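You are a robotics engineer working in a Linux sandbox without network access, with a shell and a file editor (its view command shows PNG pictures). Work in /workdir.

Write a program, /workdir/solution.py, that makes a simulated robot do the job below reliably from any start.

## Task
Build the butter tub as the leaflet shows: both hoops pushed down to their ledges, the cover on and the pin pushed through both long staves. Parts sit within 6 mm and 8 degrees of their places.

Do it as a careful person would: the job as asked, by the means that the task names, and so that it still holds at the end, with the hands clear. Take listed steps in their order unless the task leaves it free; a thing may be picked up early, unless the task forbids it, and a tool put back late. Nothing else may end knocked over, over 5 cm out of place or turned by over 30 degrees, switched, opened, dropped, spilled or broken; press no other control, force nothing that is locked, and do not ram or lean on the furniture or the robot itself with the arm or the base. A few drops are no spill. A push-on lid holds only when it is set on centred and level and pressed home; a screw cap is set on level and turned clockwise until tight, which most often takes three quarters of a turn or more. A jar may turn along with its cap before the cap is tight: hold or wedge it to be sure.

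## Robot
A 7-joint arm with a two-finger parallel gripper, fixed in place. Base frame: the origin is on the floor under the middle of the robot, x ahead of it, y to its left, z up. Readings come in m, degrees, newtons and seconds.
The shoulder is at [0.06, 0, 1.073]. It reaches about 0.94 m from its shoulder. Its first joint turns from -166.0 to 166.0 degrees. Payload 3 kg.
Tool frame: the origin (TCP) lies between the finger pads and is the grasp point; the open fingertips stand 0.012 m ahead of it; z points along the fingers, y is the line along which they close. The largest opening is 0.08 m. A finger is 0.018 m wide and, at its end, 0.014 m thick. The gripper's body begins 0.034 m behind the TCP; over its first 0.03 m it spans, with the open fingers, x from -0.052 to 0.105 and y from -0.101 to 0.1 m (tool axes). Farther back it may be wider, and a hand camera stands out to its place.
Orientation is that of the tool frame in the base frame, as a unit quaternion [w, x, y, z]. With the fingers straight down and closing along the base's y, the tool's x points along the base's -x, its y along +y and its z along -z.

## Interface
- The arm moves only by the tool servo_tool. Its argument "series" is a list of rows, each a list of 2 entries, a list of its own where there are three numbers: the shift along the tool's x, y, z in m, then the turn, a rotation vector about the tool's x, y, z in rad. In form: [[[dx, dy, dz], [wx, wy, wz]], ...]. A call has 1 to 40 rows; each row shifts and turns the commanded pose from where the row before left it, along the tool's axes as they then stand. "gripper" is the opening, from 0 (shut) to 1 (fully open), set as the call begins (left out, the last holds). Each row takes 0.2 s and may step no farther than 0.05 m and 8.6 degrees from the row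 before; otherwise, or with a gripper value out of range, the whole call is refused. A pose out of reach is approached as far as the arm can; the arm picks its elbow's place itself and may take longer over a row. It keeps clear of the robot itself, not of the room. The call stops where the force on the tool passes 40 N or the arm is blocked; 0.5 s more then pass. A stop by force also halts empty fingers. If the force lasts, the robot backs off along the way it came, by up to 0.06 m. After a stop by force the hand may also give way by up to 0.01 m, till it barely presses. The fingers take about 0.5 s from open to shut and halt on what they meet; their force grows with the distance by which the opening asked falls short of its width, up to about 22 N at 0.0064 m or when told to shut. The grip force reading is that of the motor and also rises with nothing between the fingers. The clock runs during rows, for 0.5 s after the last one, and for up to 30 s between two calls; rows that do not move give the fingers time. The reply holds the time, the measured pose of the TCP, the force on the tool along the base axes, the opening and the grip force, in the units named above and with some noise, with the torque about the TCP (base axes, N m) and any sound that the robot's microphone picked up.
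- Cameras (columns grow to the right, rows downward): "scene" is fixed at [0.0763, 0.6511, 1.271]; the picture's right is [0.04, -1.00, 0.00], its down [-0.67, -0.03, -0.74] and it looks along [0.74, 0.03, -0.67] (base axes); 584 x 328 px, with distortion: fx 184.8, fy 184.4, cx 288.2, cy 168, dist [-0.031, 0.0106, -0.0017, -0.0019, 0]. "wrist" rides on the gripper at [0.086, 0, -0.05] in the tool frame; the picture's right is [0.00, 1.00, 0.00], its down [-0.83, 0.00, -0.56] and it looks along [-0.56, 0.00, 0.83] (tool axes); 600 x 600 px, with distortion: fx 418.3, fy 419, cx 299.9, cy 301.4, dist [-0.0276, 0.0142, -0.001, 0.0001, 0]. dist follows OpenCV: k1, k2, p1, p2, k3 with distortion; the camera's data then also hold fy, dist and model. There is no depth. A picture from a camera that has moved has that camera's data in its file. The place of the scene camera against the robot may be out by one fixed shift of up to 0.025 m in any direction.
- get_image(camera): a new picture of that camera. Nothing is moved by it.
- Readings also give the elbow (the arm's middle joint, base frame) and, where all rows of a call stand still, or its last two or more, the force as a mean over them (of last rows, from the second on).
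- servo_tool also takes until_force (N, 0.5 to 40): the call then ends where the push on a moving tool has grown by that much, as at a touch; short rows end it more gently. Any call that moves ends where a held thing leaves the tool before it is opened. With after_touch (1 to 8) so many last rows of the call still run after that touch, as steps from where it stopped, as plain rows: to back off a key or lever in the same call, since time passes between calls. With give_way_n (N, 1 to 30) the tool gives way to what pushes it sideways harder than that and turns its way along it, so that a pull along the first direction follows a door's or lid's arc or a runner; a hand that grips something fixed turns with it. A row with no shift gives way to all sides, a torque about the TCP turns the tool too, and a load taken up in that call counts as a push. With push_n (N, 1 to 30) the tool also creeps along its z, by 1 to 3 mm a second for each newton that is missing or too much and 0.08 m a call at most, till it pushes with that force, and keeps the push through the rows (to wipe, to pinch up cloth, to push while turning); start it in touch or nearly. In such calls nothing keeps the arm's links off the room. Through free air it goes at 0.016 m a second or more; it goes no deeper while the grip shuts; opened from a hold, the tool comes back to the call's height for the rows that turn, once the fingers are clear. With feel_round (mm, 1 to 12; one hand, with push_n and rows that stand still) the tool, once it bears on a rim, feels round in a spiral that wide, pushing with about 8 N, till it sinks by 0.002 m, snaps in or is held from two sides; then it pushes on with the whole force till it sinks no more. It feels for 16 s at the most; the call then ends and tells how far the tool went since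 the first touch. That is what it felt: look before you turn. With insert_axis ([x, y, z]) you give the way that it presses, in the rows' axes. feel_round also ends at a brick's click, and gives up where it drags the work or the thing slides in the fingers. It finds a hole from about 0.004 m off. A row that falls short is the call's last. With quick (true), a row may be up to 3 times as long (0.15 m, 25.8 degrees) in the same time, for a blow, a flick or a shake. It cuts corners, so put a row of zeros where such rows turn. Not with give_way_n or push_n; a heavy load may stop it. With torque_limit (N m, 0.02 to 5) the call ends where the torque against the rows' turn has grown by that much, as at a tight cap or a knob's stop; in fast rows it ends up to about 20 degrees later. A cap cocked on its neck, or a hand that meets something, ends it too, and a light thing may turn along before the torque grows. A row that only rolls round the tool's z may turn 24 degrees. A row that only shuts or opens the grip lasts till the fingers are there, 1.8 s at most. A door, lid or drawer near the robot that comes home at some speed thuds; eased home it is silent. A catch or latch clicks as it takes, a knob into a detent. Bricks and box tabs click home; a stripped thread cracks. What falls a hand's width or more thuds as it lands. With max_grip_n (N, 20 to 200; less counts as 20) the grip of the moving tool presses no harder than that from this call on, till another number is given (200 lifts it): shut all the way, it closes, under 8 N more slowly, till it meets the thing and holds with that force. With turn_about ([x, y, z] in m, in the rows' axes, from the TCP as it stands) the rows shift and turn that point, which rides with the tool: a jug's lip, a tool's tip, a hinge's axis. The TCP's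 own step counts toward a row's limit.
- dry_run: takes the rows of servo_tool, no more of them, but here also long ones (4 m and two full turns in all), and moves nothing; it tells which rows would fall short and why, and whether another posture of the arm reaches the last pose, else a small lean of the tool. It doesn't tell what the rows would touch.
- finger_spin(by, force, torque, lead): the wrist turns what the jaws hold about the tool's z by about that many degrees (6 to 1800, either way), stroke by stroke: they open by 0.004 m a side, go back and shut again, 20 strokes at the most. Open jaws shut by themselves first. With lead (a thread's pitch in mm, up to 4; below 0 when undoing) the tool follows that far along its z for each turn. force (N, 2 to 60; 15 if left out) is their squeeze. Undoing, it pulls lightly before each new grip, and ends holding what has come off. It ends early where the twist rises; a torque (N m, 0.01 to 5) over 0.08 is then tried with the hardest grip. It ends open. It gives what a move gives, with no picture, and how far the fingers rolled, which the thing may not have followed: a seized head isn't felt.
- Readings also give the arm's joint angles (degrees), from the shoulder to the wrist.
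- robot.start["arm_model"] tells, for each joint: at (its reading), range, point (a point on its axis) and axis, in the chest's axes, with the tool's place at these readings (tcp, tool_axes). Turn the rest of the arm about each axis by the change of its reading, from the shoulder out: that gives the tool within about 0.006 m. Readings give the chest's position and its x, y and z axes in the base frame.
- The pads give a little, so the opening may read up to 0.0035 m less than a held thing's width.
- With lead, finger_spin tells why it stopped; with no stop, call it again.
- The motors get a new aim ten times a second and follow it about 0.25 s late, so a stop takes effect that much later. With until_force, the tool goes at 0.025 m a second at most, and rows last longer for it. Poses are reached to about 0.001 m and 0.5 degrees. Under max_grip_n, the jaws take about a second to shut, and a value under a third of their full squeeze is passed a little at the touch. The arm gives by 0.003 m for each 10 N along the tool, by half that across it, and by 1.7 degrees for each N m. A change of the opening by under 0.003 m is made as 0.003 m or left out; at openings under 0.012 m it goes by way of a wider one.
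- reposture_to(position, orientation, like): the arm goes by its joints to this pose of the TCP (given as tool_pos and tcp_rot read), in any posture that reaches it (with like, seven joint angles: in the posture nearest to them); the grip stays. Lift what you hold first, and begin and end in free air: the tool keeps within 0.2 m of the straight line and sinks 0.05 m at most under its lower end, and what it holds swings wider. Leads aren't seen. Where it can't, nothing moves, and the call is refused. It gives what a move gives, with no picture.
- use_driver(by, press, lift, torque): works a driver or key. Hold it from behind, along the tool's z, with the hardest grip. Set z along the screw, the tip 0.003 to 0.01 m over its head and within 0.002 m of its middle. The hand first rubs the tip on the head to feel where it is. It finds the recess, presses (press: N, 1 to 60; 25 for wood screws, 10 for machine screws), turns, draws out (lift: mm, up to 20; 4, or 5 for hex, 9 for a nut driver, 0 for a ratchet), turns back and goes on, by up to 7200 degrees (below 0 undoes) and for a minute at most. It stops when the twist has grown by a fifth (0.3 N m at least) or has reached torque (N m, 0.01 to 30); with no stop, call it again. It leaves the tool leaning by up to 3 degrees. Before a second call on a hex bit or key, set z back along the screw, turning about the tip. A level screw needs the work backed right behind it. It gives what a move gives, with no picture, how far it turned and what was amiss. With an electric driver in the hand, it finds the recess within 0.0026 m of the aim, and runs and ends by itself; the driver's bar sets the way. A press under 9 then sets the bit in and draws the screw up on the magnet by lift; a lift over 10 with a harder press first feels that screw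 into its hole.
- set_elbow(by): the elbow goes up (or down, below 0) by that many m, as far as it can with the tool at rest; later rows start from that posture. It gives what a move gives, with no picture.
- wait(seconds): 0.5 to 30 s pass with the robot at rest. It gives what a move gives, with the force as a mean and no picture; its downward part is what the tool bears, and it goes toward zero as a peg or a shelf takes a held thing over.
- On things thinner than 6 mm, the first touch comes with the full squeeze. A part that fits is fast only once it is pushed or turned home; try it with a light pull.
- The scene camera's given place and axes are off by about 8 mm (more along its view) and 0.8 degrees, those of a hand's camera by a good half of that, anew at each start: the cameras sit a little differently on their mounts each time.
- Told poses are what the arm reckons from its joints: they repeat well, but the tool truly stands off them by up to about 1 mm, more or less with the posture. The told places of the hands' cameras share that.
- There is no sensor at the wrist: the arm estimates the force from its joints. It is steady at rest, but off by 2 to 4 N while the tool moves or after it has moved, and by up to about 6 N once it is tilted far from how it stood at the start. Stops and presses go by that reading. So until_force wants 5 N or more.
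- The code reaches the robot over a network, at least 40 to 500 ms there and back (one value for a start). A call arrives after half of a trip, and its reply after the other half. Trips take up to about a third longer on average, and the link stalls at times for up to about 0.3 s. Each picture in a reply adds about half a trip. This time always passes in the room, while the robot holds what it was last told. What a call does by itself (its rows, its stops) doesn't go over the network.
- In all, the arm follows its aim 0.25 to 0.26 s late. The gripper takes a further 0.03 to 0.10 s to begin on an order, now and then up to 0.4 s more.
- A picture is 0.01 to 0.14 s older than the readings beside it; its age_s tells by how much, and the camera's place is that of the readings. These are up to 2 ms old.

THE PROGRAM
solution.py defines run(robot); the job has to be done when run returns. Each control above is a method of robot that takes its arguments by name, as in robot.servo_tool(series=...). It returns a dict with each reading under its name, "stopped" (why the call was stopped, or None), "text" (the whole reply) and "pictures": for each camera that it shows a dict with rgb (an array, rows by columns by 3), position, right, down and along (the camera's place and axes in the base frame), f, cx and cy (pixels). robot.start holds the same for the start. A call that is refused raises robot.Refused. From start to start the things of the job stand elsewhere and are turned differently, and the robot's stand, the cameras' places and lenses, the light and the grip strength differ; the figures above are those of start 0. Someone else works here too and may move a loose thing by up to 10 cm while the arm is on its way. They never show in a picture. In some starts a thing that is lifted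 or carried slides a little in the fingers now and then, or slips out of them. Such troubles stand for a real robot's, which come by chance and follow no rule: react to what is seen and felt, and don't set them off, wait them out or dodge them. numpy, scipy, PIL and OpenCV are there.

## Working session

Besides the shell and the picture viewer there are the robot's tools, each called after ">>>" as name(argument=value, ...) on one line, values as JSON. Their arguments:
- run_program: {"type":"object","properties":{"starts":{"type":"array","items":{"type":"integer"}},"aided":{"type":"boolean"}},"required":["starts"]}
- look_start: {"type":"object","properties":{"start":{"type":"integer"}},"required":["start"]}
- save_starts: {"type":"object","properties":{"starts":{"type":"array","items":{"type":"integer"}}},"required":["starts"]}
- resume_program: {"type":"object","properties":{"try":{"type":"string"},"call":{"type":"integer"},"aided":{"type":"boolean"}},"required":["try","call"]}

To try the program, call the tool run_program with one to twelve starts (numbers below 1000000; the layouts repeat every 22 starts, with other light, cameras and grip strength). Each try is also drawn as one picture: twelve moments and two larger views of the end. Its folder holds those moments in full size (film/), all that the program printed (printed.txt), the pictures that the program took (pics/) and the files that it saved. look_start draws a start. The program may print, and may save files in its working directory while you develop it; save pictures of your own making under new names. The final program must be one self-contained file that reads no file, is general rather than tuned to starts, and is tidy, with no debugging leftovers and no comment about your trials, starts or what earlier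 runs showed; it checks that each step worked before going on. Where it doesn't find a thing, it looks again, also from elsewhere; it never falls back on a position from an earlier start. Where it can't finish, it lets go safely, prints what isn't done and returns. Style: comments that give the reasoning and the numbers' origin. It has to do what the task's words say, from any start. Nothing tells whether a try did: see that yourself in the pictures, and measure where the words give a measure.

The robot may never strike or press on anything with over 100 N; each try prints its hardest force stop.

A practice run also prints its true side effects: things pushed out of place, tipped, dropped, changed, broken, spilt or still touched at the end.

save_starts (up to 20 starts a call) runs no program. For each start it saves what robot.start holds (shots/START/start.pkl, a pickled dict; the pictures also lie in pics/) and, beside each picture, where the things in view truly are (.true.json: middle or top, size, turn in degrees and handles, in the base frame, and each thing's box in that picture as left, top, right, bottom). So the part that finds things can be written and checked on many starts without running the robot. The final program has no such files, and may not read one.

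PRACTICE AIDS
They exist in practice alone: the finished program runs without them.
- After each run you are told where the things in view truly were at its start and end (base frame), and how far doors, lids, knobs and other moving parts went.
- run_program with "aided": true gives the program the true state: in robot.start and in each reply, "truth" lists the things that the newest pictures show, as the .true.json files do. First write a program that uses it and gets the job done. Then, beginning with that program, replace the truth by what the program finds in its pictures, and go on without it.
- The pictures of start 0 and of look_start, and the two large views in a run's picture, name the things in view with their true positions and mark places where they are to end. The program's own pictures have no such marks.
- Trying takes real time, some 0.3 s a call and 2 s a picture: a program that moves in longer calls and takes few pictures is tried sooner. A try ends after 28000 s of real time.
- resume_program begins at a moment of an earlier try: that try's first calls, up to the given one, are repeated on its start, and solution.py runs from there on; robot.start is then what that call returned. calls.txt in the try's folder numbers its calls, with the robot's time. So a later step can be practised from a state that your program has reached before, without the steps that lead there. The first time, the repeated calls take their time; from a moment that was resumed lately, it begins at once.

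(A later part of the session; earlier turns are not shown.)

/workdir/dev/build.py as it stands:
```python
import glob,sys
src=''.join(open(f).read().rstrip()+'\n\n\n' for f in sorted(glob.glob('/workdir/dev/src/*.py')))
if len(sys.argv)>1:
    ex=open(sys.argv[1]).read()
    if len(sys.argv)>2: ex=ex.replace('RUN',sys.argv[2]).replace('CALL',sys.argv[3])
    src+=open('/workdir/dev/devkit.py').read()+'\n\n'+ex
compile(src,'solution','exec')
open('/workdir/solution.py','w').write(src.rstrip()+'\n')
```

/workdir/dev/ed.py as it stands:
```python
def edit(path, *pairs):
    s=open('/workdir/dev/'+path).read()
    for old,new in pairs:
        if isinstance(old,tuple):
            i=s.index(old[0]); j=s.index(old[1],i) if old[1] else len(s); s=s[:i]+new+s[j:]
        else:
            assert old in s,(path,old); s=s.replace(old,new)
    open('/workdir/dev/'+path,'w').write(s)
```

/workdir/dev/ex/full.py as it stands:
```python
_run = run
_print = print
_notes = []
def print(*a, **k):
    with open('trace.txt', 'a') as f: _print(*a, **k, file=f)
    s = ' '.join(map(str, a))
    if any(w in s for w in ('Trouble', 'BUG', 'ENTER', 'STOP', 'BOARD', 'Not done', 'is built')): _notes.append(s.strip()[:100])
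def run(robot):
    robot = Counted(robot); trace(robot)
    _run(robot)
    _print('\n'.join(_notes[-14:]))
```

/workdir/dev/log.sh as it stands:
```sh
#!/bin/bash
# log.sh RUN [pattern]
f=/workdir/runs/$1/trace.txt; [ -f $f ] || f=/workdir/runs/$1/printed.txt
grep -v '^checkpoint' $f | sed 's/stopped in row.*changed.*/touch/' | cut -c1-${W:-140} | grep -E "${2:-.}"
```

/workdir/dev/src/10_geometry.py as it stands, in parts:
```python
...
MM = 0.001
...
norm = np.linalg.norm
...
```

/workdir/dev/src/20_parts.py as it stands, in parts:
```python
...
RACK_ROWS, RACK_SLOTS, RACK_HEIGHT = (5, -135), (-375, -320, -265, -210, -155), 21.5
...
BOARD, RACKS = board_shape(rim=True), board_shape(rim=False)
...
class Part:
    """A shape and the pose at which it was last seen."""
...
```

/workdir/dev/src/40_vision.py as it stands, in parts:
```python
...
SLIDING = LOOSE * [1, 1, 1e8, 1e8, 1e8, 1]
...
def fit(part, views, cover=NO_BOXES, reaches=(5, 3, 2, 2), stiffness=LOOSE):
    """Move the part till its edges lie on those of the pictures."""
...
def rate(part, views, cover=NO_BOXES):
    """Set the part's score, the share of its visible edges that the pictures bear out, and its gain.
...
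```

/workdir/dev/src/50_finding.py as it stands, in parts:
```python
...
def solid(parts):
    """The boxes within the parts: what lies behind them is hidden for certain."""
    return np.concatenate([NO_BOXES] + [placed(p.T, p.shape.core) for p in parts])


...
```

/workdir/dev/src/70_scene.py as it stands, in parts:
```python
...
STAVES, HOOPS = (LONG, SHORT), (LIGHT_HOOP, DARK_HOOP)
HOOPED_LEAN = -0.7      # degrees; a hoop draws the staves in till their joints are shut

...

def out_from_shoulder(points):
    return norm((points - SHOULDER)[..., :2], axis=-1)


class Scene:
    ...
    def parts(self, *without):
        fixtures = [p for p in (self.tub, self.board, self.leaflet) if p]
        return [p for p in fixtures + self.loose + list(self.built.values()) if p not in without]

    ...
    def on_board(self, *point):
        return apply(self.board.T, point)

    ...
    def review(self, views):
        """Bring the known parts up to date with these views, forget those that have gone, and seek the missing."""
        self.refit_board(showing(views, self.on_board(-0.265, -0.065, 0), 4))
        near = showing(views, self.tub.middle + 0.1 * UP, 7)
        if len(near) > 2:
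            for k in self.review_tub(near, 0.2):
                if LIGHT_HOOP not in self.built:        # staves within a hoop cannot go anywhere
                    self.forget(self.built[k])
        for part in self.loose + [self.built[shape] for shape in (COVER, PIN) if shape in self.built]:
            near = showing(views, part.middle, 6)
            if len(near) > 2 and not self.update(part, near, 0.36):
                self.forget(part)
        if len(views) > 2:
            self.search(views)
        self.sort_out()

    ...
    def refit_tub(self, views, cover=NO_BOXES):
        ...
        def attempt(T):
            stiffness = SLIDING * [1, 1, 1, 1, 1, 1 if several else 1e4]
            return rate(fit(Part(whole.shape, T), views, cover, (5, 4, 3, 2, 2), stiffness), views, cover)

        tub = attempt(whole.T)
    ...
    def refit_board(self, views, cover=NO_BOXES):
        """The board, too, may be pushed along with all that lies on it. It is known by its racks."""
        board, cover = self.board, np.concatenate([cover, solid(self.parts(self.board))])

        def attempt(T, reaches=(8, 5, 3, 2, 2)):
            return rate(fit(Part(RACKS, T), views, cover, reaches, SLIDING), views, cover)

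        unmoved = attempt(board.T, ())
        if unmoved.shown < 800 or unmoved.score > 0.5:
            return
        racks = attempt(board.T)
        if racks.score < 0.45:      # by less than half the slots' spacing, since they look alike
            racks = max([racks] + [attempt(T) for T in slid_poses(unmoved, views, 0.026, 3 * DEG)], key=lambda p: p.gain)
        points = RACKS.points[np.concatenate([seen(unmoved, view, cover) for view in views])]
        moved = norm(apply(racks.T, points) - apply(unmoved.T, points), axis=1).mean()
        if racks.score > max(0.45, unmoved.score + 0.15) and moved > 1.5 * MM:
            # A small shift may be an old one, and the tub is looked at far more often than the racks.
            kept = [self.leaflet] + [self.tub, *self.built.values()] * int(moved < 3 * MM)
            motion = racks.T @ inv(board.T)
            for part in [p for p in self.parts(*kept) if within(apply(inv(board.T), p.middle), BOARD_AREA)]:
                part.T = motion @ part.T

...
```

```bash
cd /workdir/dev; cat > e1.py <<'E'
from ed import edit
edit('src/70_scene.py',
('''        """The board, too, may be pushed along with all that lies on it. It is known by its racks."""
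        board, cover = self.board, np.concatenate([cover, solid(self.parts(self.board))])

        def attempt(T, reaches=(8, 5, 3, 2, 2)):
            return rate(fit(Part(RACKS, T), views, cover, reaches, SLIDING), views, cover)

        unmoved = attempt(board.T, ())
        if unmoved.shown < 800 or unmoved.score > 0.5:
''','''        """The board, too, may be pushed along with all that lies on it. It is known by its racks, if they are near."""
        board, cover = self.board, np.concatenate([cover, solid(self.parts(self.board))])
        views = [view for view in views if norm(view.eye - self.on_board(*RACKS_MIDDLE)) < 0.42]

        def attempt(T, reaches=(8, 5, 3, 2, 2)):
            return rate(fit(Part(RACKS, T), views, cover, reaches, sliding_in(views)), views, cover)

        unmoved = views and attempt(board.T, ())
        if not views or unmoved.shown < 800 or unmoved.score > 0.5:
'''),
('''self.on_board(-0.265, -0.065, 0), 4))''','''self.on_board(*RACKS_MIDDLE), 4))'''),
('''            stiffness = SLIDING * [1, 1, 1, 1, 1, 1 if several else 1e4]
            return rate(fit(Part(whole.shape, T), views, cover, (5, 4, 3, 2, 2), stiffness), views, cover)
''','''            return rate(fit(Part(whole.shape, T), views, cover, (5, 4, 3, 2, 2), sliding_in(views)), views, cover)
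'''),
('''def out_from_shoulder(points):''','''def sliding_in(views):
    """The stiffness for a fit of something that slides on a level. A single view cannot tell a turn."""
    return SLIDING * [1, 1, 1, 1, 1, 1 if len(views) > 1 else 1e4]


def out_from_shoulder(points):'''),
('''HOOPED_LEAN = -0.7 ''','''RACKS_MIDDLE = np.array([np.mean(RACK_SLOTS), np.mean(RACK_ROWS), 0]) * MM
HOOPED_LEAN = -0.7 '''),
)
E
python e1.py; cat src/40_vision.py
```

```text
# ------------------------------------------------------------------ pictures, and fitting outlines to them

# Brightness and two colour differences from red, green and blue: wood on wood may differ in colour alone.
COLOUR_MIX = np.float32([[0.3, 0.55, 0.15], [1, -1, 0], [0, -1, 1]])


class Calibration:
    """How far the hand camera truly sits from its told place, in its own axes, and the joints from their readings."""

    def __init__(self):
        self.mount, self.joints = np.eye(4), np.zeros(7)

    def arm_error(self, q):
        """The motion from the tool's told pose to its true one."""
        return tool_pose(q + self.joints) @ inv(tool_pose(q))


class View:
    """A picture with its lens distortion taken out, and the camera's pose.

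    Some thirty are kept at a time, so their images are stored as small integers, in 64ths and in 40ths.
    """

    def __init__(self, picture, calibration, q, opening=None):
        rgb = np.asarray(picture["rgb"])
        self.size = np.array(rgb.shape[1::-1])
        self.f = np.array([picture["f"], picture.get("fy", picture["f"])])
        self.centre = np.array([picture["cx"], picture["cy"]])
        K = np.array([[self.f[0], 0, self.centre[0]], [0, self.f[1], self.centre[1]], [0, 0, 1]])
        rgb = cv2.undistort(rgb, K, np.array(picture.get("dist", np.zeros(5)), float))
        frame = np.column_stack([picture[k] for k in ("right", "down", "along")])
        self.told = pose(Rotation.from_matrix(frame).as_matrix(), picture["position"])
        self.calibration, self.q = calibration, q
        self.mount = self.true = None
        self.free = np.zeros(rgb.shape[:2], np.uint8)
        self.free[5:-5, 5:-5] = 1
        if opening is not None:
            self.uncovered(self.free, placed(self.T @ inv(CAMERA @ calibration.mount), grown(fingers(opening), 3 * MM)))
        self.colour = np.int16(np.round(64 * cv2.transform(cv2.GaussianBlur(np.float32(rgb), (0, 0), 0.7), COLOUR_MIX)))
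        # The gradient that noise and wood grain give; most of a picture has no edge.
        self.grain = float(np.median(self.gradient()[0][::5, ::5])) + 0.15

    @property
    def brightness(self):
        return self.colour[..., 0] / np.float32(64)

    def gradient(self):
        """The colour gradient's size, and its direction as the cosine and sine of the doubled angle."""
        gx, gy = (cv2.Sobel(self.colour, cv2.CV_32F, dx, 1 - dx, scale=1 / 8 / 64) for dx in (1, 0))
        xx, yy, xy = (cv2.GaussianBlur(dot(a, b), (0, 0), 0.6) for a, b in ((gx, gx), (gy, gy), (gx, gy)))
        size = np.hypot(xx - yy, 2 * xy) + 1e-6
        return np.sqrt(size), (xx - yy) / size, 2 * xy / size

    @cached_property
    def edges(self):
        """Thinned edges, smeared by a pixel, with their doubled angles: clutter sums to 0 along an outline.

        The last two layers tell where the picture is free, and where it is not plain.
        """
        size, c, s = self.gradient()
        across = np.dstack([np.sqrt(np.abs(1 + c) / 2), np.copysign(np.sqrt(np.abs(1 - c) / 2), s)])
        grid = np.dstack(np.meshgrid(*(np.arange(n, dtype=np.float32) for n in self.size)))
        ridge = (size >= self.sample(grid + across, size)) & (size > self.sample(grid - across, size))
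        strength = ridge * np.clip(size / self.grain / 2.5 - 0.5, 0, 1) * self.free
        smeared = cv2.GaussianBlur(np.dstack([strength * c, strength * s]), (0, 0), 1.1) * 2.5
        return np.int8(np.dstack([np.round(40 * smeared), self.free, size > 3.5 * self.grain]))

    def broad_edges(self, without=NO_BOXES):
        """The edges smeared more widely, for rough poses, less those that the given boxes cover."""
        free = self.uncovered(self.free.copy(), without)
        smeared = cv2.GaussianBlur(self.edges[..., :2] * np.float32(free[..., None]), (0, 0), 1.6) * 1.55
        return np.int8(np.dstack([np.round(smeared).clip(-127, 127), free, self.edges[..., 3]]))

    @cached_property
    def dullness(self):
        """High where the picture is dark and grey. A shadow darkens the wood but leaves its hue."""
        rgb = cv2.transform(cv2.GaussianBlur(np.float32(self.colour), (0, 0), 0.7), np.linalg.inv(COLOUR_MIX) / 64)
        red, _, blue = cv2.split(np.log(rgb + 4))
        return np.int16(np.round(64 * (blue - 2 * red)))

    @cached_property
    def segments(self):
        """The straight edges of 14 pixels or more, as pairs of pixels."""
        grey = np.clip(self.brightness * 1.6 / self.grain, 0, None)
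        grey = np.where(grey < 170, grey, 170 + 85 * np.tanh((grey - 170) / 120)).astype(np.uint8)
        found = cv2.createLineSegmentDetector(cv2.LSD_REFINE_STD, 1.0).detect(grey)[0]
        ends = np.zeros((0, 2, 2)) if found is None else found.reshape(-1, 2, 2).astype(float)
        return ends[(norm(ends[:, 1] - ends[:, 0], axis=1) > 14) & (self.lookup(self.free, ends.mean(1)) > 0)]

    def evidence(self, points, along, field=None):
        """About 1 where the picture has an edge through the point in that direction, and whether it shows it."""
        lens = np.array([[self.f[0], 0, self.centre[0]], [0, self.f[1], self.centre[1]], [0, 0, 1]])
        M = (lens @ self.T[:3, :3].T).astype(np.float32)
        size = points.shape[:-1]
        x, y, w = M @ points.reshape(-1, 3).T.astype(np.float32, copy=False) - np.float32(M @ self.eye)[:, None]
        dx, dy, dw = M @ np.broadcast_to(along, points.shape).reshape(-1, 3).T.astype(np.float32, copy=False)
        w = 1 / np.maximum(w, 1e-3)
        x, y = x * w, y * w
        dx, dy = dx - x * dw, dy - y * dw
        cell = (np.clip(y + 0.5, 0, self.size[1] - 1.0, dtype=np.float32).astype(np.int32) * int(self.size[0])
                + np.clip(x + 0.5, 0, self.size[0] - 1.0, dtype=np.float32).astype(np.int32))
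        c, s, free = np.float32((self.edges if field is None else field).reshape(-1, 4).take(cell, 0).T[:3])
        xx, yy = dx * dx, dy * dy
        return ((c * (yy - xx) - 2 * s * dx * dy) / (40 * (xx + yy) + 1e-5)).reshape(size), free.reshape(size)

    @property
    def T(self):
        """The camera's true pose; it is reckoned anew after each calibration."""
        if self.mount is not self.calibration.mount:
            self.mount = self.calibration.mount
            self.true = self.calibration.arm_error(self.q) @ self.told @ self.mount
        return self.true

    @property
    def eye(self):
        return self.T[:3, 3]

    def uncovered(self, mask, boxes):
        """Clear in the mask what these boxes cover."""
        for tips in corners(boxes):
            if self.local(tips)[:, 2].min() > 0.005:
                cv2.fillConvexPoly(mask, cv2.convexHull(self.pixels(tips).astype(np.int32)), 0)
        return mask

    def local(self, points):
        T = self.T
        return (points - T[:3, 3]) @ T[:3, :3]

    def pixels(self, points):
        X = self.local(points)
        return X[..., :2] / np.maximum(X[..., 2:], 1e-3) * self.f + self.centre

    def rays(self, pixels):
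        flat = (pixels - self.centre) / self.f
        return np.concatenate([flat, np.ones_like(flat[..., :1])], -1) @ self.T[:3, :3].T

    def lookup(self, image, pixels):
        """The image's values at the nearest pixels; beyond the picture, those at its border."""
        u = np.clip(pixels + 0.5, 0, self.size - 1).astype(int)
        return image[u[..., 1], u[..., 0]]

    def shows(self, points):
        return self.lookup(self.free, self.pixels(points)) > 0

    def sample(self, pixels, image):
        """Interpolated values on a grid of pixels (rows, columns, 2)."""
        values = cv2.remap(image, np.float32(pixels), None, cv2.INTER_LINEAR, borderMode=cv2.BORDER_REPLICATE)
        return values / np.float32(64) if image.dtype == np.int16 else values


def seen(part, view, cover=NO_BOXES):
    """The indices of the part's edge points that the view should show."""
    shape, eye = part.shape, apply(inv(part.T), view.eye)
    facing = dot(shape.normals, (eye - shape.points)[:, None]) > 0
    i = np.flatnonzero((facing[:, 0] != facing[:, 1]) | (facing[:, 0] & shape.crease))
    i = i[view.shows(apply(part.T, shape.points[i]))]
    i = i[~hidden(eye, shape.points[i], shape.core)]
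    return i[~hidden(view.eye, apply(part.T, shape.points[i]), cover)]


def search(view, points, along, reach):
    """Look across each edge point for an edge within reach pixels.

    Gives the normal, how far along it the edge lies, how clear it is (0 to 1) and the pixels per m of edge.
    """
    u = view.pixels(points)
    t = (view.pixels(points + 0.1 * MM * along) - u) / (0.1 * MM)
    scale = norm(t, axis=1) + 1e-9
    t = t / scale[:, None]
    n = t[:, ::-1] * [-1, 1]
    s = np.arange(-reach - 1, reach + 1.01, 0.5)
    line = (u[:, None] + s[:, None] * n[:, None]).astype(np.float32)
    profile = sum(view.sample(line + np.float32(k * t[:, None]), view.colour) for k in (-2, 0, 2))
    step = profile[:, 2:] - profile[:, :-2]
    step = np.sqrt(dot(step, step)) / (3 * view.grain)
    s, middle = s[2:-2], step[:, 1:-1]
    merit = ((middle > step[:, 2:]) & (middle >= step[:, :-2])) * np.log1p(middle ** 2 / 4) * np.exp(-1.4 * (s / reach) ** 2)
    rows, k = np.arange(len(u)), merit.argmax(1)
    before, peak, after = (step[rows, k + d] for d in range(3))
    offset = s[k] + 0.25 * (before - after) / np.minimum(before - 2 * peak + after, -1e-6)
    clear = np.clip(peak / 2.5 - 0.5, 0, 1) * (merit[rows, k] > 0)
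    return n, np.where(clear > 0, offset, 0), clear, scale


def pull(view, points, n):
    """How many pixels each point's image moves along n for each m that the point moves, in the base frame."""
    X = view.local(points)
    g = n * view.f / X[:, 2:]
    return np.c_[g, -dot(g, X[:, :2]) / X[:, 2]] @ view.T[:3, :3].T


def nudged(T, about, step):
    """A pose shifted by step[:3] and turned by step[3:] about a point."""
    R = from_rotvec(step[3:])
    return pose(R, about - R @ about + step[:3]) @ T


def robust_step(J, offset, weight, stiffness, spread):
    """Least squares for J step = offset, in which edges that miss by more than spread pixels count less."""
    step, H = np.zeros(J.shape[1]), np.diag(stiffness)
    for widen in (2, 1.4, 1, 1):
        w = weight / (1 + ((J @ step - offset) / (widen * spread)) ** 2) ** 2
        H = (J.T * w) @ J + np.diag(stiffness)
        step = np.linalg.solve(H, (J.T * w) @ offset)
    return step, H


# Weak springs that keep a fit from drifting where the pictures say nothing: 1 pixel for 2 mm or 2 degrees.
LOOSE = 1 / np.array([2 * MM] * 3 + [2 * DEG] * 3) ** 2
LEVEL = LOOSE * [1, 1, 1, 1e8, 1e8, 1]
STANDING = LOOSE * [1, 1, 1e8, 1, 1, 1]
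SLIDING = LOOSE * [1, 1, 1e8, 1e8, 1e8, 1]


def matches(part, view, cover, reach):
    i = seen(part, view, cover)
    if not len(i):
        return None
    points = apply(part.T, part.shape.points[i])
    n, offset, clear, scale = search(view, points, part.shape.along[i] @ part.T[:3, :3].T, reach)
    return i, points, n, offset, clear, scale * part.shape.length[i]


def near_boxes(part, views, boxes):
    """Those of the boxes that could stand between the part and one of the views."""
    if not len(boxes):
        return boxes
    way = np.concatenate([np.linspace(part.middle, view.eye, 8) for view in views])
    return boxes[point_gaps(way, boxes).min(0) < part.shape.size + 0.03]


def fit(part, views, cover=NO_BOXES, reaches=(5, 3, 2, 2), stiffness=LOOSE):
    """Move the part till its edges lie on those of the pictures."""
    for reach in reaches:
        rows, middle = [], part.middle
        for view in views:
            found = matches(part, view, cover, reach)
            if found:
                _, points, n, offset, clear, pixels = found
                g = pull(view, points, n)
                rows.append(np.c_[g, np.cross(points - middle, g), offset, clear * np.minimum(pixels / 6, 1.5)])
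        if rows:
            rows = np.concatenate(rows)
            step, _ = robust_step(rows[:, :6], rows[:, 6], rows[:, 7], stiffness, max(0.7, reach / 3))
            part.T = nudged(part.T, middle, step)
    return part


def pin_scores(poses, views, cover):
    """How much duller than its surroundings the pin would be at these poses, from 0 to 1.

    Both sides of the shaft, both sides of the head and the ends are scored apart, so that no mere line passes.
    """
    heights = np.r_[np.linspace(14, 136, 8), 150, 158, 166]
    radii = np.where(heights < 145, 5, 9.9)
    # Pairs of points within and without the outline, as height and distance from the axis.
    pairs = np.array([[(z, side * (r - 2.2)), (z, side * (r + 3.5))] for side in (-1, 1) for z, r in zip(heights, radii)]
                     + [[(4, 0), (-5, 0)], [(168, 0), (179, 0)], [(149, 8), (138, 9.5)], [(149, -8), (138, -9.5)]]) * MM
    regions = np.repeat(np.eye(5), (8, 3, 8, 3, 4), 0)
    along = poses[:, None, None, :3, 2]
    spine = poses[:, None, None, :3, 3] + pairs[..., :1] * along
    found = total = 0
    for view in views:
        points = spine + pairs[..., 1:] * unit(np.cross(along, view.eye - spine))
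        tones = view.sample(view.pixels(points).reshape(len(poses), -1, 2), view.dullness)
        shown = view.shows(points).all(2) & ~hidden(view.eye, points[:, :, 0].reshape(-1, 3), cover).reshape(len(poses), -1)
        found, total = found + np.tanh((tones[:, ::2] - tones[:, 1::2]) / 0.5) * shown, total + shown + 0.1
    shares = found @ regions / (total @ regions)
    return 0.5 * shares.mean(1) + 0.5 * shares.min(1)


def rate(part, views, cover=NO_BOXES):
    """Set the part's score, the share of its visible edges that the pictures bear out, and its gain.

    Shown is the length of those edges. The gain is the length of edge found less half the length missed, in pixels. It serves to
    compare rival poses, so edges that run together in a picture count once.
    """
    found = total = 0.0
    for view in views:
        match = matches(part, view, cover, 2)
        if match:
            _, points, n, offset, clear, pixels = match
            u = view.pixels(points).astype(np.float32)
            n, half = n.astype(np.float32), pixels.astype(np.float32) / 2
            t = n[:, ::-1] * np.float32([-1, 1])
            across, along = (np.abs(d @ u.T - dot(d, u)[:, None]) for d in (n, t))
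            overlap = np.clip(half + half[:, None] - along, 0, 2 * np.minimum(half, half[:, None]))
            crowd = (overlap * np.clip(2 - across / 1.2, 0, 1) * (np.abs(n @ n.T) > 0.9)).sum(1)
            weight = pixels * pixels / np.maximum(crowd, 1e-6)
            found += (weight * clear * np.exp(-0.5 * (offset / 0.6) ** 2)).sum()
            total += weight.sum()
    if part.shape is PIN:       # its own shadow may blur its edges, so its tone counts too
        found = max(found, 0.6 * (found + total * pin_scores(part.T[None], views, cover)[0]))
    part.score, part.gain, part.shown = found / (total + 30), found - 0.5 * (total - found), total
    return part


def likeliest_fit(fits, before):
    """Of two fits that are about as good, the one nearer to the part's pose before is the likelier."""
    def merit(part):
        moved = norm(part.middle - apply(before, part.shape.middle))
        return part.gain - 0.02 * part.shown * min(moved / (2 * MM), 2)

    return max(fits, key=merit, default=None)


def calibrate(calibration, parts, sightings):
    """Fit the errors of the camera's mount and of the joints along with the poses of level parts seen from many sides.

    A sighting is the part's index, a view, and the part as fitted to that view alone.
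    """
    marks = []
    for k, view, own in sightings:
        found = matches(own, view, NO_BOXES, 2)
        if found:
            i, points, n, offset, clear, _ = found
            marks.append((k, view, i, n, dot(view.pixels(points), n) + offset, clear))
    # The mount is off by about 4 mm and 0.5 degrees, a joint by 0.1: that weighs as a quarter pixel at a dozen points.
    scale = 0.25 / np.repeat([4 * MM, 0.5 * DEG, 0.1 * DEG], (3, 3, 7))
    stiffness = np.r_[np.tile(LEVEL, len(parts)), LOOSE, np.full(7, LOOSE[-1])] / 100
    for spread in (20, 5, 1.5, 0.7):
        errors = np.r_[calibration.mount[:3, 3], to_rotvec(calibration.mount[:3, :3]), calibration.joints]
        rows = [np.c_[np.zeros((13, 6 * len(parts))), np.diag(scale), -scale * errors, np.full(13, 12)]]
        for k, view, i, n, mark, clear in marks:
            points = apply(parts[k].T, parts[k].shape.points[i])
            g = pull(view, points, n)
            own, (spin, pivots) = g @ view.T[:3, :3], joint_axes(view.q)
            by_parts = np.zeros((len(g), 6 * len(parts)))
            by_parts[:, 6 * k:6 * k + 6] = np.c_[g, np.cross(points - parts[k].middle, g)]
            by_arm = -np.c_[own, np.cross(view.local(points), own), dot(np.cross(spin, points[:, None] - pivots), g[:, None])]
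            rows.append(np.c_[by_parts, by_arm, mark - dot(view.pixels(points), n), clear])
        rows = np.concatenate(rows)
        step, _ = robust_step(rows[:, :-2], rows[:, -2], rows[:, -1], stiffness, spread)
        for k, part in enumerate(parts):
            part.T = nudged(part.T, part.middle, step[6 * k:6 * k + 6])
        calibration.mount = calibration.mount @ pose(from_rotvec(step[-10:-7]), step[-13:-10])
        calibration.joints = calibration.joints + step[-7:]
```

```bash
cd /workdir/dev; python cov.py 3 12 040_start18 040_start19; python build.py ex/full.py
```

```text
0 ok   start18 (-516,-110) yaw 288 flat 0 reach 0.75 carry(-265,-135) 1s
1 ok   start19 (-512,-35) yaw 172 flat 1 reach 0.77 carry(-375,-135) 1s
2 FAIL start18 (-559,170) yaw 107 flat 1 reach 1.00  6s
3 ok   start19 (-545,69) yaw 135 flat 1 reach 0.87 carry(215,-175) carry(-265,-135) 2s
4 ok   start18 (-223,154) yaw 75 flat 0 reach 0.84 carry(215,-150) carry(-265,-135) 2s
5 ok   start19 (-468,84) yaw 271 flat 0 reach 0.83 slide(-479,79) carry(-265,-135) 1s
6 ok   start18 (-159,100) yaw 19 flat 1 reach 0.77 carry(-155,-135) 1s
7 ok   start19 (-517,-126) yaw 77 flat 0 reach 0.71 carry(-265,-135) 0s
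8 ok   start18 (-495,-87) yaw 177 flat 0 reach 0.76 carry(215,-150) carry(-265,-135) 2s
9 ok   start19 (-550,1) yaw 74 flat 0 reach 0.82 carry(215,-175) carry(-265,-135) 2s
10 ok   start18 (-382,-68) yaw 173 flat 1 reach 0.70 carry(-375,-135) 0s
11 ok   start19 (-281,150) yaw 203 flat 0 reach 0.78 slide(-246,165) carry(215,-175) carry(-265,-135) 3s
```

>>> run_program(starts=[18,0,7,201,214,230], aided=true)

```text
start 18: the program ran to its end; ended at 2367 s after 1278 calls; force stops 0; side effects: none; picture: runs/041_start18/film.png
truly, at the start (base frame, m): long stave middle [0.138, 0.756, 0.736], turned -121.0 degrees; short stave middle [0.413, 0.662, 0.747], turned -94.0 degrees; short stave middle [0.353, 0.773, 0.737], turned 125.0 degrees; short stave middle [0.446, 0.688, 0.736], turned 86.0 degrees; short stave middle [0.119, 0.69, 0.731], turned -59.0 degrees; long stave middle [0.208, 0.84, 0.733], turned 135.0 degrees; short stave middle [0.14, 0.8, 0.727], turned -105.0 degrees; short stave middle [0.308, 0.697, 0.759], turned -130.0 degrees; short stave middle [0.237, 0.655, 0.737], turned 135.0 degrees; short stave middle [0.362, 0.534, 0.736], turned 75.0 degrees; light hoop middle [0.665, 0.361, 0.738], turned -45.0 degrees; dark hoop middle [0.714, 0.105, 0.738], turned 44.0 degrees; tub cover middle [0.827, 0.213, 0.746], turned 59.0 degrees; locking pin middle [0.482, 0.341, 0.738], turned 133.0 degrees
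truly, at the end (base frame, m): long stave middle [0.567, 0.424, 0.825], turned -45.0 degrees; short stave middle [0.462, 0.478, 0.798], turned 171.0 degrees; short stave middle [0.533, 0.407, 0.797], turned -81.0 degrees; short stave middle [0.495, 0.413, 0.797], turned -117.0 degrees; long stave middle [0.48, 0.511, 0.825], turned 135.0 degrees; short stave middle [0.514, 0.529, 0.797], turned 99.0 degrees; short stave middle [0.468, 0.44, 0.798], turned -153.0 degrees; light hoop middle [0.523, 0.468, 0.797], turned 140.0 degrees; dark hoop middle [0.523, 0.467, 0.84], turned 56.0 degrees; tub cover middle [0.523, 0.468, 0.869], turned -43.0 degrees; locking pin middle [0.526, 0.464, 0.892], turned -45.0 degrees; tub bottom middle [0.523, 0.468, 0.744], turned -45.0 degrees; stave board middle [0.488, 0.432, 0.736], turned -45.0 degrees
[246 t455 c63] Trouble: the long stave was not where it had been seen
[544 t1005 c90] STOP servo_tool [-0.4  1.3 -0.4] stopped in row 3: the held thing left the tool; the
[570 t1044 c91] Trouble: the short stave slipped out of the fingers
BOARD moved [-1.6  1.  -0. ] [ 0.  0. -0.]
BOARD moved [ 0.8 -1.3  0. ] [-0.  0.  0.]
[679 t1253 c103] Trouble: the short stave was not where it had been seen
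[934 t1729 c130] STOP servo_tool [ 0.3  0.7 -0.3] stopped in row 3: the held thing left the tool; th
[960 t1766 c132] Trouble: the light hoop slipped out of the fingers
The tub is built.

start 0: the program ran to its end; ended at 1923 s after 1147 calls; force stops 1, the hardest at 40 N; side effects: none; picture: runs/041_start0/film.png
truly, at the start (base frame, m): long stave middle [0.381, 0.594, 0.734], turned 12.0 degrees; short stave middle [0.177, 0.463, 0.731], turned -53.0 degrees; short stave middle [0.421, 0.486, 0.754], turned -147.0 degrees; short stave middle [0.349, 0.367, 0.753], turned -148.0 degrees; short stave middle [0.483, 0.135, 0.746], turned 120.0 degrees; long stave middle [0.245, 0.66, 0.727], turned -30.0 degrees; short stave middle [0.477, 0.227, 0.736], turned 48.0 degrees; short stave middle [0.402, 0.523, 0.792], turned -112.0 degrees; short stave middle [0.457, 0.205, 0.753], turned 139.0 degrees; short stave middle [0.5, 0.316, 0.792], turned -115.0 degrees; light hoop middle [0.735, 0.149, 0.738], turned -45.0 degrees; dark hoop middle [0.756, -0.138, 0.738], turned -125.0 degrees; tub cover middle [0.897, 0.043, 0.746], turned -67.0 degrees; locking pin middle [0.575, 0.455, 0.733], turned -128.0 degrees; stave board middle [0.559, 0.219, 0.736], turned -45.0 degrees; tub bottom middle [0.594, 0.255, 0.744], turned -45.0 degrees
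truly, at the end (base frame, m): long stave middle [0.551, 0.298, 0.825], turned 136.0 degrees; short stave middle [0.567, 0.2, 0.797], turned -117.0 degrees; short stave middle [0.622, 0.31, 0.797], turned 64.0 degrees; short stave middle [0.534, 0.264, 0.797], turned 172.0 degrees; long stave middle [0.638, 0.212, 0.825], turned -45.0 degrees; short stave middle [0.54, 0.226, 0.797], turned -152.0 degrees; short stave middle [0.584, 0.316, 0.797], turned 99.0 degrees; light hoop middle [0.595, 0.256, 0.797], turned -134.0 degrees; dark hoop middle [0.595, 0.256, 0.84], turned -95.0 degrees; tub cover middle [0.595, 0.255, 0.869], turned 135.0 degrees; locking pin middle [0.597, 0.251, 0.892], turned -44.0 degrees; tub bottom middle [0.594, 0.255, 0.744], turned -45.0 degrees; stave board middle [0.559, 0.219, 0.736], turned -45.0 degrees; butter tub leaflet middle [0.854, 0.368, 0.853], turned -44.0 degrees
[131 t219 c40] STOP servo_tool [-2.   0.7  1.8] stopped in row 15: the force on the tool passed its 
[163 t260 c43] Trouble: the short stave was not where it had been seen
[179 t289 c45] STOP servo_tool [-1.1  0.8 -1.2] stopped in row 4: the held thing left the tool; the 
[206 t331 c47] Trouble: the short stave slipped out of the fingers
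[582 t970 c82] Trouble: the short stave was not where it had been seen
The tub is built.

start 7: the program ran to its end; ended at 1603 s after 1066 calls; force stops 0; side effects: none; picture: runs/041_start7/film.png
truly, at the start (base frame, m): long stave middle [0.232, 0.793, 0.733], turned -30.0 degrees; short stave middle [0.361, 0.587, 0.758], turned -135.0 degrees; short stave middle [0.171, 0.704, 0.736], turned 20.0 degrees; short stave middle [0.441, 0.536, 0.736], turned -11.0 degrees; short stave middle [0.24, 0.559, 0.792], turned -45.0 degrees; long stave middle [0.255, 0.721, 0.766], turned -135.0 degrees; short stave middle [0.456, 0.737, 0.727], turned 155.0 degrees; short stave middle [0.395, 0.705, 0.736], turned -77.0 degrees; short stave middle [0.163, 0.636, 0.792], turned -45.0 degrees; short stave middle [0.224, 0.646, 0.751], turned -126.0 degrees; light hoop middle [0.665, 0.361, 0.738], turned -45.0 degrees; dark hoop middle [0.719, 0.07, 0.738], turned 30.0 degrees; tub cover middle [0.82, 0.253, 0.746], turned 40.0 degrees; locking pin middle [0.501, 0.287, 0.738], turned 118.0 degrees
truly, at the end (base frame, m): long stave middle [0.481, 0.511, 0.825], turned 135.0 degrees; short stave middle [0.553, 0.521, 0.797], turned 62.0 degrees; short stave middle [0.531, 0.405, 0.797], turned -82.0 degrees; short stave middle [0.585, 0.455, 0.797], turned -10.0 degrees; short stave middle [0.515, 0.527, 0.797], turned 99.0 degrees; long stave middle [0.568, 0.422, 0.825], turned -46.0 degrees; short stave middle [0.476, 0.752, 0.727], turned 99.0 degrees; short stave middle [0.395, 0.705, 0.736], turned -77.0 degrees; short stave middle [0.579, 0.493, 0.797], turned 27.0 degrees; short stave middle [0.463, 0.477, 0.797], turned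 171.0 degrees; light hoop middle [0.665, 0.361, 0.738], turned -45.0 degrees; dark hoop middle [0.719, 0.07, 0.738], turned 30.0 degrees; tub cover middle [0.82, 0.253, 0.746], turned 40.0 degrees; locking pin middle [0.501, 0.287, 0.738], turned 118.0 degrees; stave board middle [0.488, 0.431, 0.736], turned -45.0 degrees; tub bottom middle [0.524, 0.466, 0.744], turned -45.0 degrees
[205 t280 c53] Trouble: the short stave was not where it had been seen
BOARD moved [-1.4  0.5 -0. ] [-0. -0.  0.]
[399 t581 c68] ENTER FAILED
[546 t801 c80] Trouble: the short stave was not where it had been seen
BOARD moved [ 1.4 -0.5  0. ] [-0.  0.  0.]
[663 t987 c90] Trouble: the short stave was not where it had been seen
[769 t1140 c99] Trouble: the short stave was not where it had been seen
[816 t1211 c104] Trouble: the short stave was not where it had been seen
[862 t1281 c109] Trouble: the short stave was not where it had been seen
[910 t1353 c114] Trouble: the short stave was not where it had been seen
[957 t1424 c119] Trouble: the short stave was not where it had been seen
[1003 t1498 c123] Trouble: the short stave was not where it had been seen
[1066 t1602 c130] Trouble: the short stave was not where it had been seen
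Not done: the staves, putting the light hoop on, pushing the light hoop down, putting the dark hoop

start 201: the program ran to its end; ended at 1767 s after 1116 calls; force stops 0; side effects: none; picture: runs/041_start201/film.png
truly, at the start (base frame, m): long stave middle [0.12, 0.554, 0.728], turned -74.0 degrees; short stave middle [0.595, 0.145, 0.736], turned 82.0 degrees; short stave middle [0.556, 0.49, 0.736], turned -47.0 degrees; short stave middle [0.513, 0.538, 0.792], turned -118.0 degrees; short stave middle [0.318, 0.474, 0.755], turned 45.0 degrees; long stave middle [0.235, 0.499, 0.756], turned 88.0 degrees; short stave middle [0.357, 0.427, 0.754], turned -139.0 degrees; short stave middle [0.508, 0.397, 0.792], turned -92.0 degrees; short stave middle [0.421, 0.641, 0.736], turned -131.0 degrees; short stave middle [0.28, 0.642, 0.73], turned -35.0 degrees; light hoop middle [0.735, 0.219, 0.738], turned -45.0 degrees; dark hoop middle [0.736, -0.011, 0.738], turned 34.0 degrees; tub cover middle [0.931, 0.09, 0.746], turned 139.0 degrees; locking pin middle [0.471, 0.222, 0.747], turned -45.0 degrees
truly, at the end (base frame, m): long stave middle [0.638, 0.282, 0.825], turned -46.0 degrees; short stave middle [0.534, 0.336, 0.798], turned 170.0 degrees; short stave middle [0.54, 0.299, 0.798], turned -153.0 degrees; short stave middle [0.587, 0.387, 0.798], turned 98.0 degrees; long stave middle [0.552, 0.37, 0.825], turned 135.0 degrees; short stave middle [0.566, 0.271, 0.797], turned -118.0 degrees; light hoop middle [0.595, 0.326, 0.797], turned 151.0 degrees; dark hoop middle [0.595, 0.327, 0.84], turned -133.0 degrees; tub cover middle [0.596, 0.326, 0.869], turned -46.0 degrees; locking pin middle [0.599, 0.322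, 0.892], turned -46.0 degrees; tub bottom middle [0.595, 0.326, 0.744], turned -45.0 degrees; stave board middle [0.559, 0.29, 0.736], turned -45.0 degrees
[165 t258 c43] Trouble: the short stave was not where it had been seen
[594 t940 c77] Trouble: seen closely, the short stave cannot be taken as planned
[971 t1559 c103] Trouble: the cover was not where it had been seen
The tub is built.

start 214: the program ran to its end; ended at 1392 s after 1001 calls; force stops 0; side effects: none; picture: runs/041_start214/film.png
truly, at the start (base frame, m): long stave middle [0.205, 0.741, 0.735], turned 92.0 degrees; short stave middle [0.162, 0.563, 0.751], turned -150.0 degrees; short stave middle [0.295, 0.506, 0.757], turned -135.0 degrees; short stave middle [0.405, 0.286, 0.736], turned 91.0 degrees; short stave middle [0.346, 0.446, 0.792], turned 102.0 degrees; long stave middle [0.014, 0.623, 0.733], turned -51.0 degrees; short stave middle [0.3, 0.764, 0.741], turned -12.0 degrees; short stave middle [0.031, 0.585, 0.735], turned -63.0 degrees; short stave middle [0.018, 0.667, 0.734], turned 122.0 degrees; short stave middle [0.315, 0.679, 0.736], turned -139.0 degrees; light hoop middle [0.594, 0.29, 0.738], turned -45.0 degrees; dark hoop middle [0.561, 0.088, 0.738], turned 125.0 degrees; tub cover middle [0.759, 0.154, 0.746], turned 156.0 degrees; locking pin middle [0.33, 0.292, 0.747], turned -45.0 degrees
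truly, at the end (base frame, m): long stave middle [0.41, 0.44, 0.825], turned 135.0 degrees; short stave middle [0.481, 0.451, 0.797], turned 63.0 degrees; short stave middle [0.443, 0.458, 0.797], turned 99.0 degrees; long stave middle [0.496, 0.354, 0.825], turned -45.0 degrees; short stave middle [0.425, 0.342, 0.798], turned -117.0 degrees; short stave middle [0.392, 0.407, 0.797], turned 171.0 degrees; short stave middle [0.398, 0.369, 0.797], turned -153.0 degrees; light hoop middle [0.453, 0.397, 0.797], turned 14.0 degrees; dark hoop middle [0.453, 0.398, 0.84], turned 140.0 degrees; tub cover middle [0.453, 0.397, 0.869], turned -45.0 degrees; locking pin middle [0.456, 0.394, 0.892], turned -45.0 degrees; tub bottom middle [0.453, 0.397, 0.744], turned -45.0 degrees; stave board middle [0.417, 0.361, 0.736], turned -45.0 degrees; butter tub leaflet middle [0.755, 0.498, 0.853], turned -33.0 degrees
[688 t962 c87] Trouble: seen closely, the short stave cannot be taken as planned
The tub is built.

start 230: the program ran to its end; ended at 1767 s after 1272 calls; force stops 1, the hardest at 40 N; side effects: none; picture: runs/041_start230/film.png
truly, at the start (base frame, m): long stave middle [0.227, 0.729, 0.744], turned 146.0 degrees; short stave middle [0.124, 0.68, 0.726], turned 59.0 degrees; short stave middle [0.343, 0.491, 0.736], turned 174.0 degrees; short stave middle [0.201, 0.554, 0.759], turned -160.0 degrees; short stave middle [0.443, 0.366, 0.761], turned -159.0 degrees; long stave middle [0.3, 0.746, 0.734], turned -34.0 degrees; short stave middle [0.302, 0.398, 0.759], turned 129.0 degrees; short stave middle [0.178, 0.591, 0.78], turned 50.0 degrees; short stave middle [0.143, 0.552, 0.793], turned -42.0 degrees; short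 stave middle [0.389, 0.654, 0.736], turned 81.0 degrees; light hoop middle [0.665, 0.29, 0.738], turned -45.0 degrees; dark hoop middle [0.718, -0.005, 0.738], turned 43.0 degrees; tub cover middle [0.765, 0.183, 0.746], turned 128.0 degrees; locking pin middle [0.523, 0.192, 0.738], turned -42.0 degrees; stave board middle [0.488, 0.361, 0.736], turned -45.0 degrees; tub bottom middle [0.523, 0.396, 0.744], turned -45.0 degrees
truly, at the end (base frame, m): long stave middle [0.567, 0.353, 0.825], turned -45.0 degrees; short stave middle [0.496, 0.342, 0.797], turned -117.0 degrees; short stave middle [0.469, 0.369, 0.797], turned -153.0 degrees; short stave middle [0.552, 0.451, 0.797], turned 63.0 degrees; long stave middle [0.48, 0.44, 0.825], turned 135.0 degrees; short stave middle [0.514, 0.457, 0.797], turned 99.0 degrees; short stave middle [0.463, 0.406, 0.797], turned 171.0 degrees; light hoop middle [0.524, 0.397, 0.797], turned -153.0 degrees; dark hoop middle [0.523, 0.398, 0.84], turned 69.0 degrees; tub cover middle [0.523, 0.397, 0.869], turned 135.0 degrees; locking pin middle [0.526, 0.393, 0.892], turned -45.0 degrees; tub bottom middle [0.524, 0.396, 0.744], turned -45.0 degrees; stave board middle [0.489, 0.361, 0.736], turned -45.0 degrees
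[509 t719 c78] Trouble: seen closely, the short stave cannot be taken as planned
[537 t748 c82] Trouble: the short stave was not where it had been seen
[632 t884 c93] STOP servo_tool [ 2.7 -0.7  1.4] stopped in row 3: the held thing left the tool; the 
[657 t907 c95] Trouble: the short stave slipped out of the fingers
[708 t982 c102] STOP servo_tool [ 0.2 -1.9 10.1] stopped in row 1: the force on the tool passed its 
[741 t1026 c104] Trouble: the short stave was not to be seen in the fingers
BOARD moved [ 0.7  1.4 -0. ] [ 0. -0. -0.]
[1097 t1546 c129] ENTER FAILED
[1097 t1546 c129] Trouble: held as it is, the cover cannot be put there
[1102 t1553 c130] Trouble: held as it is, the cover cannot be put there
[1104 t1554 c131] Trouble: held as it is, the cover cannot be put there
[1106 t1561 c131] STOP servo_tool [ 4.1 -0.9  2. ] stopped in row 20: the held thing left the tool; 
[1177 t1653 c139] ENTER FAILED
The tub is built.
```

```bash
cd /workdir/dev; W=260 ./log.sh 041_start7 'MOVE|Trouble|SEARCH|update' | tail -50
```

```text
   update short stave False s0.74 2 [0. 0. 0.] [0. 0. 0.]
   update short stave False s0.74 6 [0. 0. 0.] [0. 0. 0.]
   update short stave True s0.75 3 [ 1.  -0.2  0. ] [-0.2 -0.9  1.4]
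[769 t1140 c99] SEARCH 7 missing {} strays 0 UNSEEN [('paddle', [-203.0, 512.0, 79.0], 0), ('paddle', [-139.0, 512.0, 80.0], 0)] UNTRUE []
[769 t1140 c99] Trouble: the short stave was not where it had been seen
[769 t1140 c100] MOVE short stave (-234,165,-3) up [ 1.  0. -0.] -> slide -38 (-217,182,-3) cinf
   update short stave True s0.72 2 [ 0.1 -0.5 -0. ] [ 0.1  0.1 -0.4]
   update short stave False s0.72 2 [0. 0. 0.] [0. 0. 0.]
   update short stave True s0.74 3 [-0.4  0.   0.3] [0.  0.2 0.2]
   update short stave False s0.72 6 [0. 0. 0.] [0. 0. 0.]
[816 t1211 c104] SEARCH 7 missing {} strays 0 UNSEEN [('paddle', [-203.0, 512.0, 79.0], 0)] UNTRUE []
[816 t1211 c104] Trouble: the short stave was not where it had been seen
[816 t1211 c105] MOVE short stave (-232,167,-3) up [ 1. -0. -0.] -> slide -38 (-215,183,-3) cinf
   update short stave True s0.68 2 [ 0.6 -0.5 -0.4] [-0.1 -0.2 -0.4]
   update short stave False s0.68 2 [0. 0. 0.] [0. 0. 0.]
   update short stave True s0.73 3 [-0.   0.2 -0.1] [0.  0.1 0. ]
   update short stave False s0.68 6 [0. 0. 0.] [0. 0. 0.]
[862 t1281 c109] SEARCH 7 missing {} strays 0 UNSEEN [('paddle', [-203.0, 512.0, 79.0], 0)] UNTRUE []
[862 t1281 c109] Trouble: the short stave was not where it had been seen
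[862 t1281 c110] MOVE short stave (-231,168,-4) up [ 1.   -0.01  0.  ] -> slide -38 (-214,185,-3) cinf
   update short stave True s0.64 2 [ 0.9 -0.4 -0.3] [-0.1 -0.3 -0.7]
   update short stave False s0.64 2 [0. 0. 0.] [0. 0. 0.]
   update short stave True s0.75 3 [-0.  -0.2 -0.2] [-0.  -0.3 -0.1]
   update short stave False s0.64 6 [0. 0. 0.] [0. 0. 0.]
[910 t1353 c114] SEARCH 7 missing {} strays 0 UNSEEN [('paddle', [-203.0, 512.0, 79.0], 0), ('hub nut', [-171.0, 544.0, 136.0], 0)] UNTRUE []
[910 t1353 c114] Trouble: the short stave was not where it had been seen
[910 t1353 c115] MOVE short stave (-230,169,-3) up [ 1.  0. -0.] -> slide -38 (-230,181,-3) cinf
   update short stave True s0.66 2 [ 0.4 -0.6 -0.5] [-0.1 -0.2 -0.1]
   update short stave False s0.66 2 [0. 0. 0.] [0. 0. 0.]
   update short stave True s0.73 3 [ 0.1  0.1 -0. ] [-0. -0. -0.]
   update short stave False s0.66 6 [0. 0. 0.] [0. 0. 0.]
[957 t1424 c119] SEARCH 7 missing {} strays 0 UNSEEN [('paddle', [-203.0, 512.0, 79.0], 0), ('hub nut', [-171.0, 544.0, 136.0], 0)] UNTRUE []
[957 t1424 c119] Trouble: the short stave was not where it had been seen
[957 t1424 c120] MOVE short stave (-239,167,-3) up [ 1. -0. -0.] -> slide -22 (-234,178,-3) cinf
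   update short stave True s0.67 2 [-0.6  0.2  0.1] [ 0.2  0.2 -0.8]
   update short stave False s0.67 2 [0. 0. 0.] [0. 0. 0.]
   update short stave True s0.76 3 [-1.   0.2  0. ] [ 0.1  0.7 -0. ]
   update short stave False s0.67 6 [0. 0. 0.] [0. 0. 0.]
[1003 t1498 c123] SEARCH 7 missing {} strays 0 UNSEEN [('paddle', [-203.0, 512.0, 79.0], 0), ('paddle', [-139.0, 512.0, 80.0], 0), ('hub nut', [-171.0, 544.0, 136.0], 0)] UNTRUE []
[1003 t1498 c123] Trouble: the short stave was not where it had been seen
[1003 t1498 c125] MOVE short stave (-241,167,-3) up [ 1.    0.01 -0.  ] -> slide -10 (-230,172,-3) cinf
   update short stave True s0.68 2 [-0.2  0.2  0. ] [ 0.2  0.3 -0.2]
   update short stave True s0.70 2 [-0.3  2.7  0.1] [ 6.7  0.1 -0.5]
[1026 t1542 c127] MOVE short stave (-232,168,-3) up [1.   0.01 0.  ] -> slide -22 (-228,179,-3) cinf
   update short stave True s0.70 2 [ 0.  0. -0.] [ 0. -0. -0.]
   update short stave False s0.70 2 [0. 0. 0.] [0. 0. 0.]
   update short stave True s0.75 3 [ 0.9 -0.2  0.1] [-0.1 -0.4 -0.4]
   update short stave False s0.70 6 [0. 0. 0.] [0. 0. 0.]
[1066 t1602 c130] SEARCH 7 missing {} strays 0 UNSEEN [('paddle', [-203.0, 512.0, 79.0], 0), ('paddle', [-139.0, 512.0, 80.0], 0), ('hub nut', [-171.0, 544.0, 136.0], 0)] UNTRUE []
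[1066 t1602 c130] Trouble: the short stave was not where it had been seen
```

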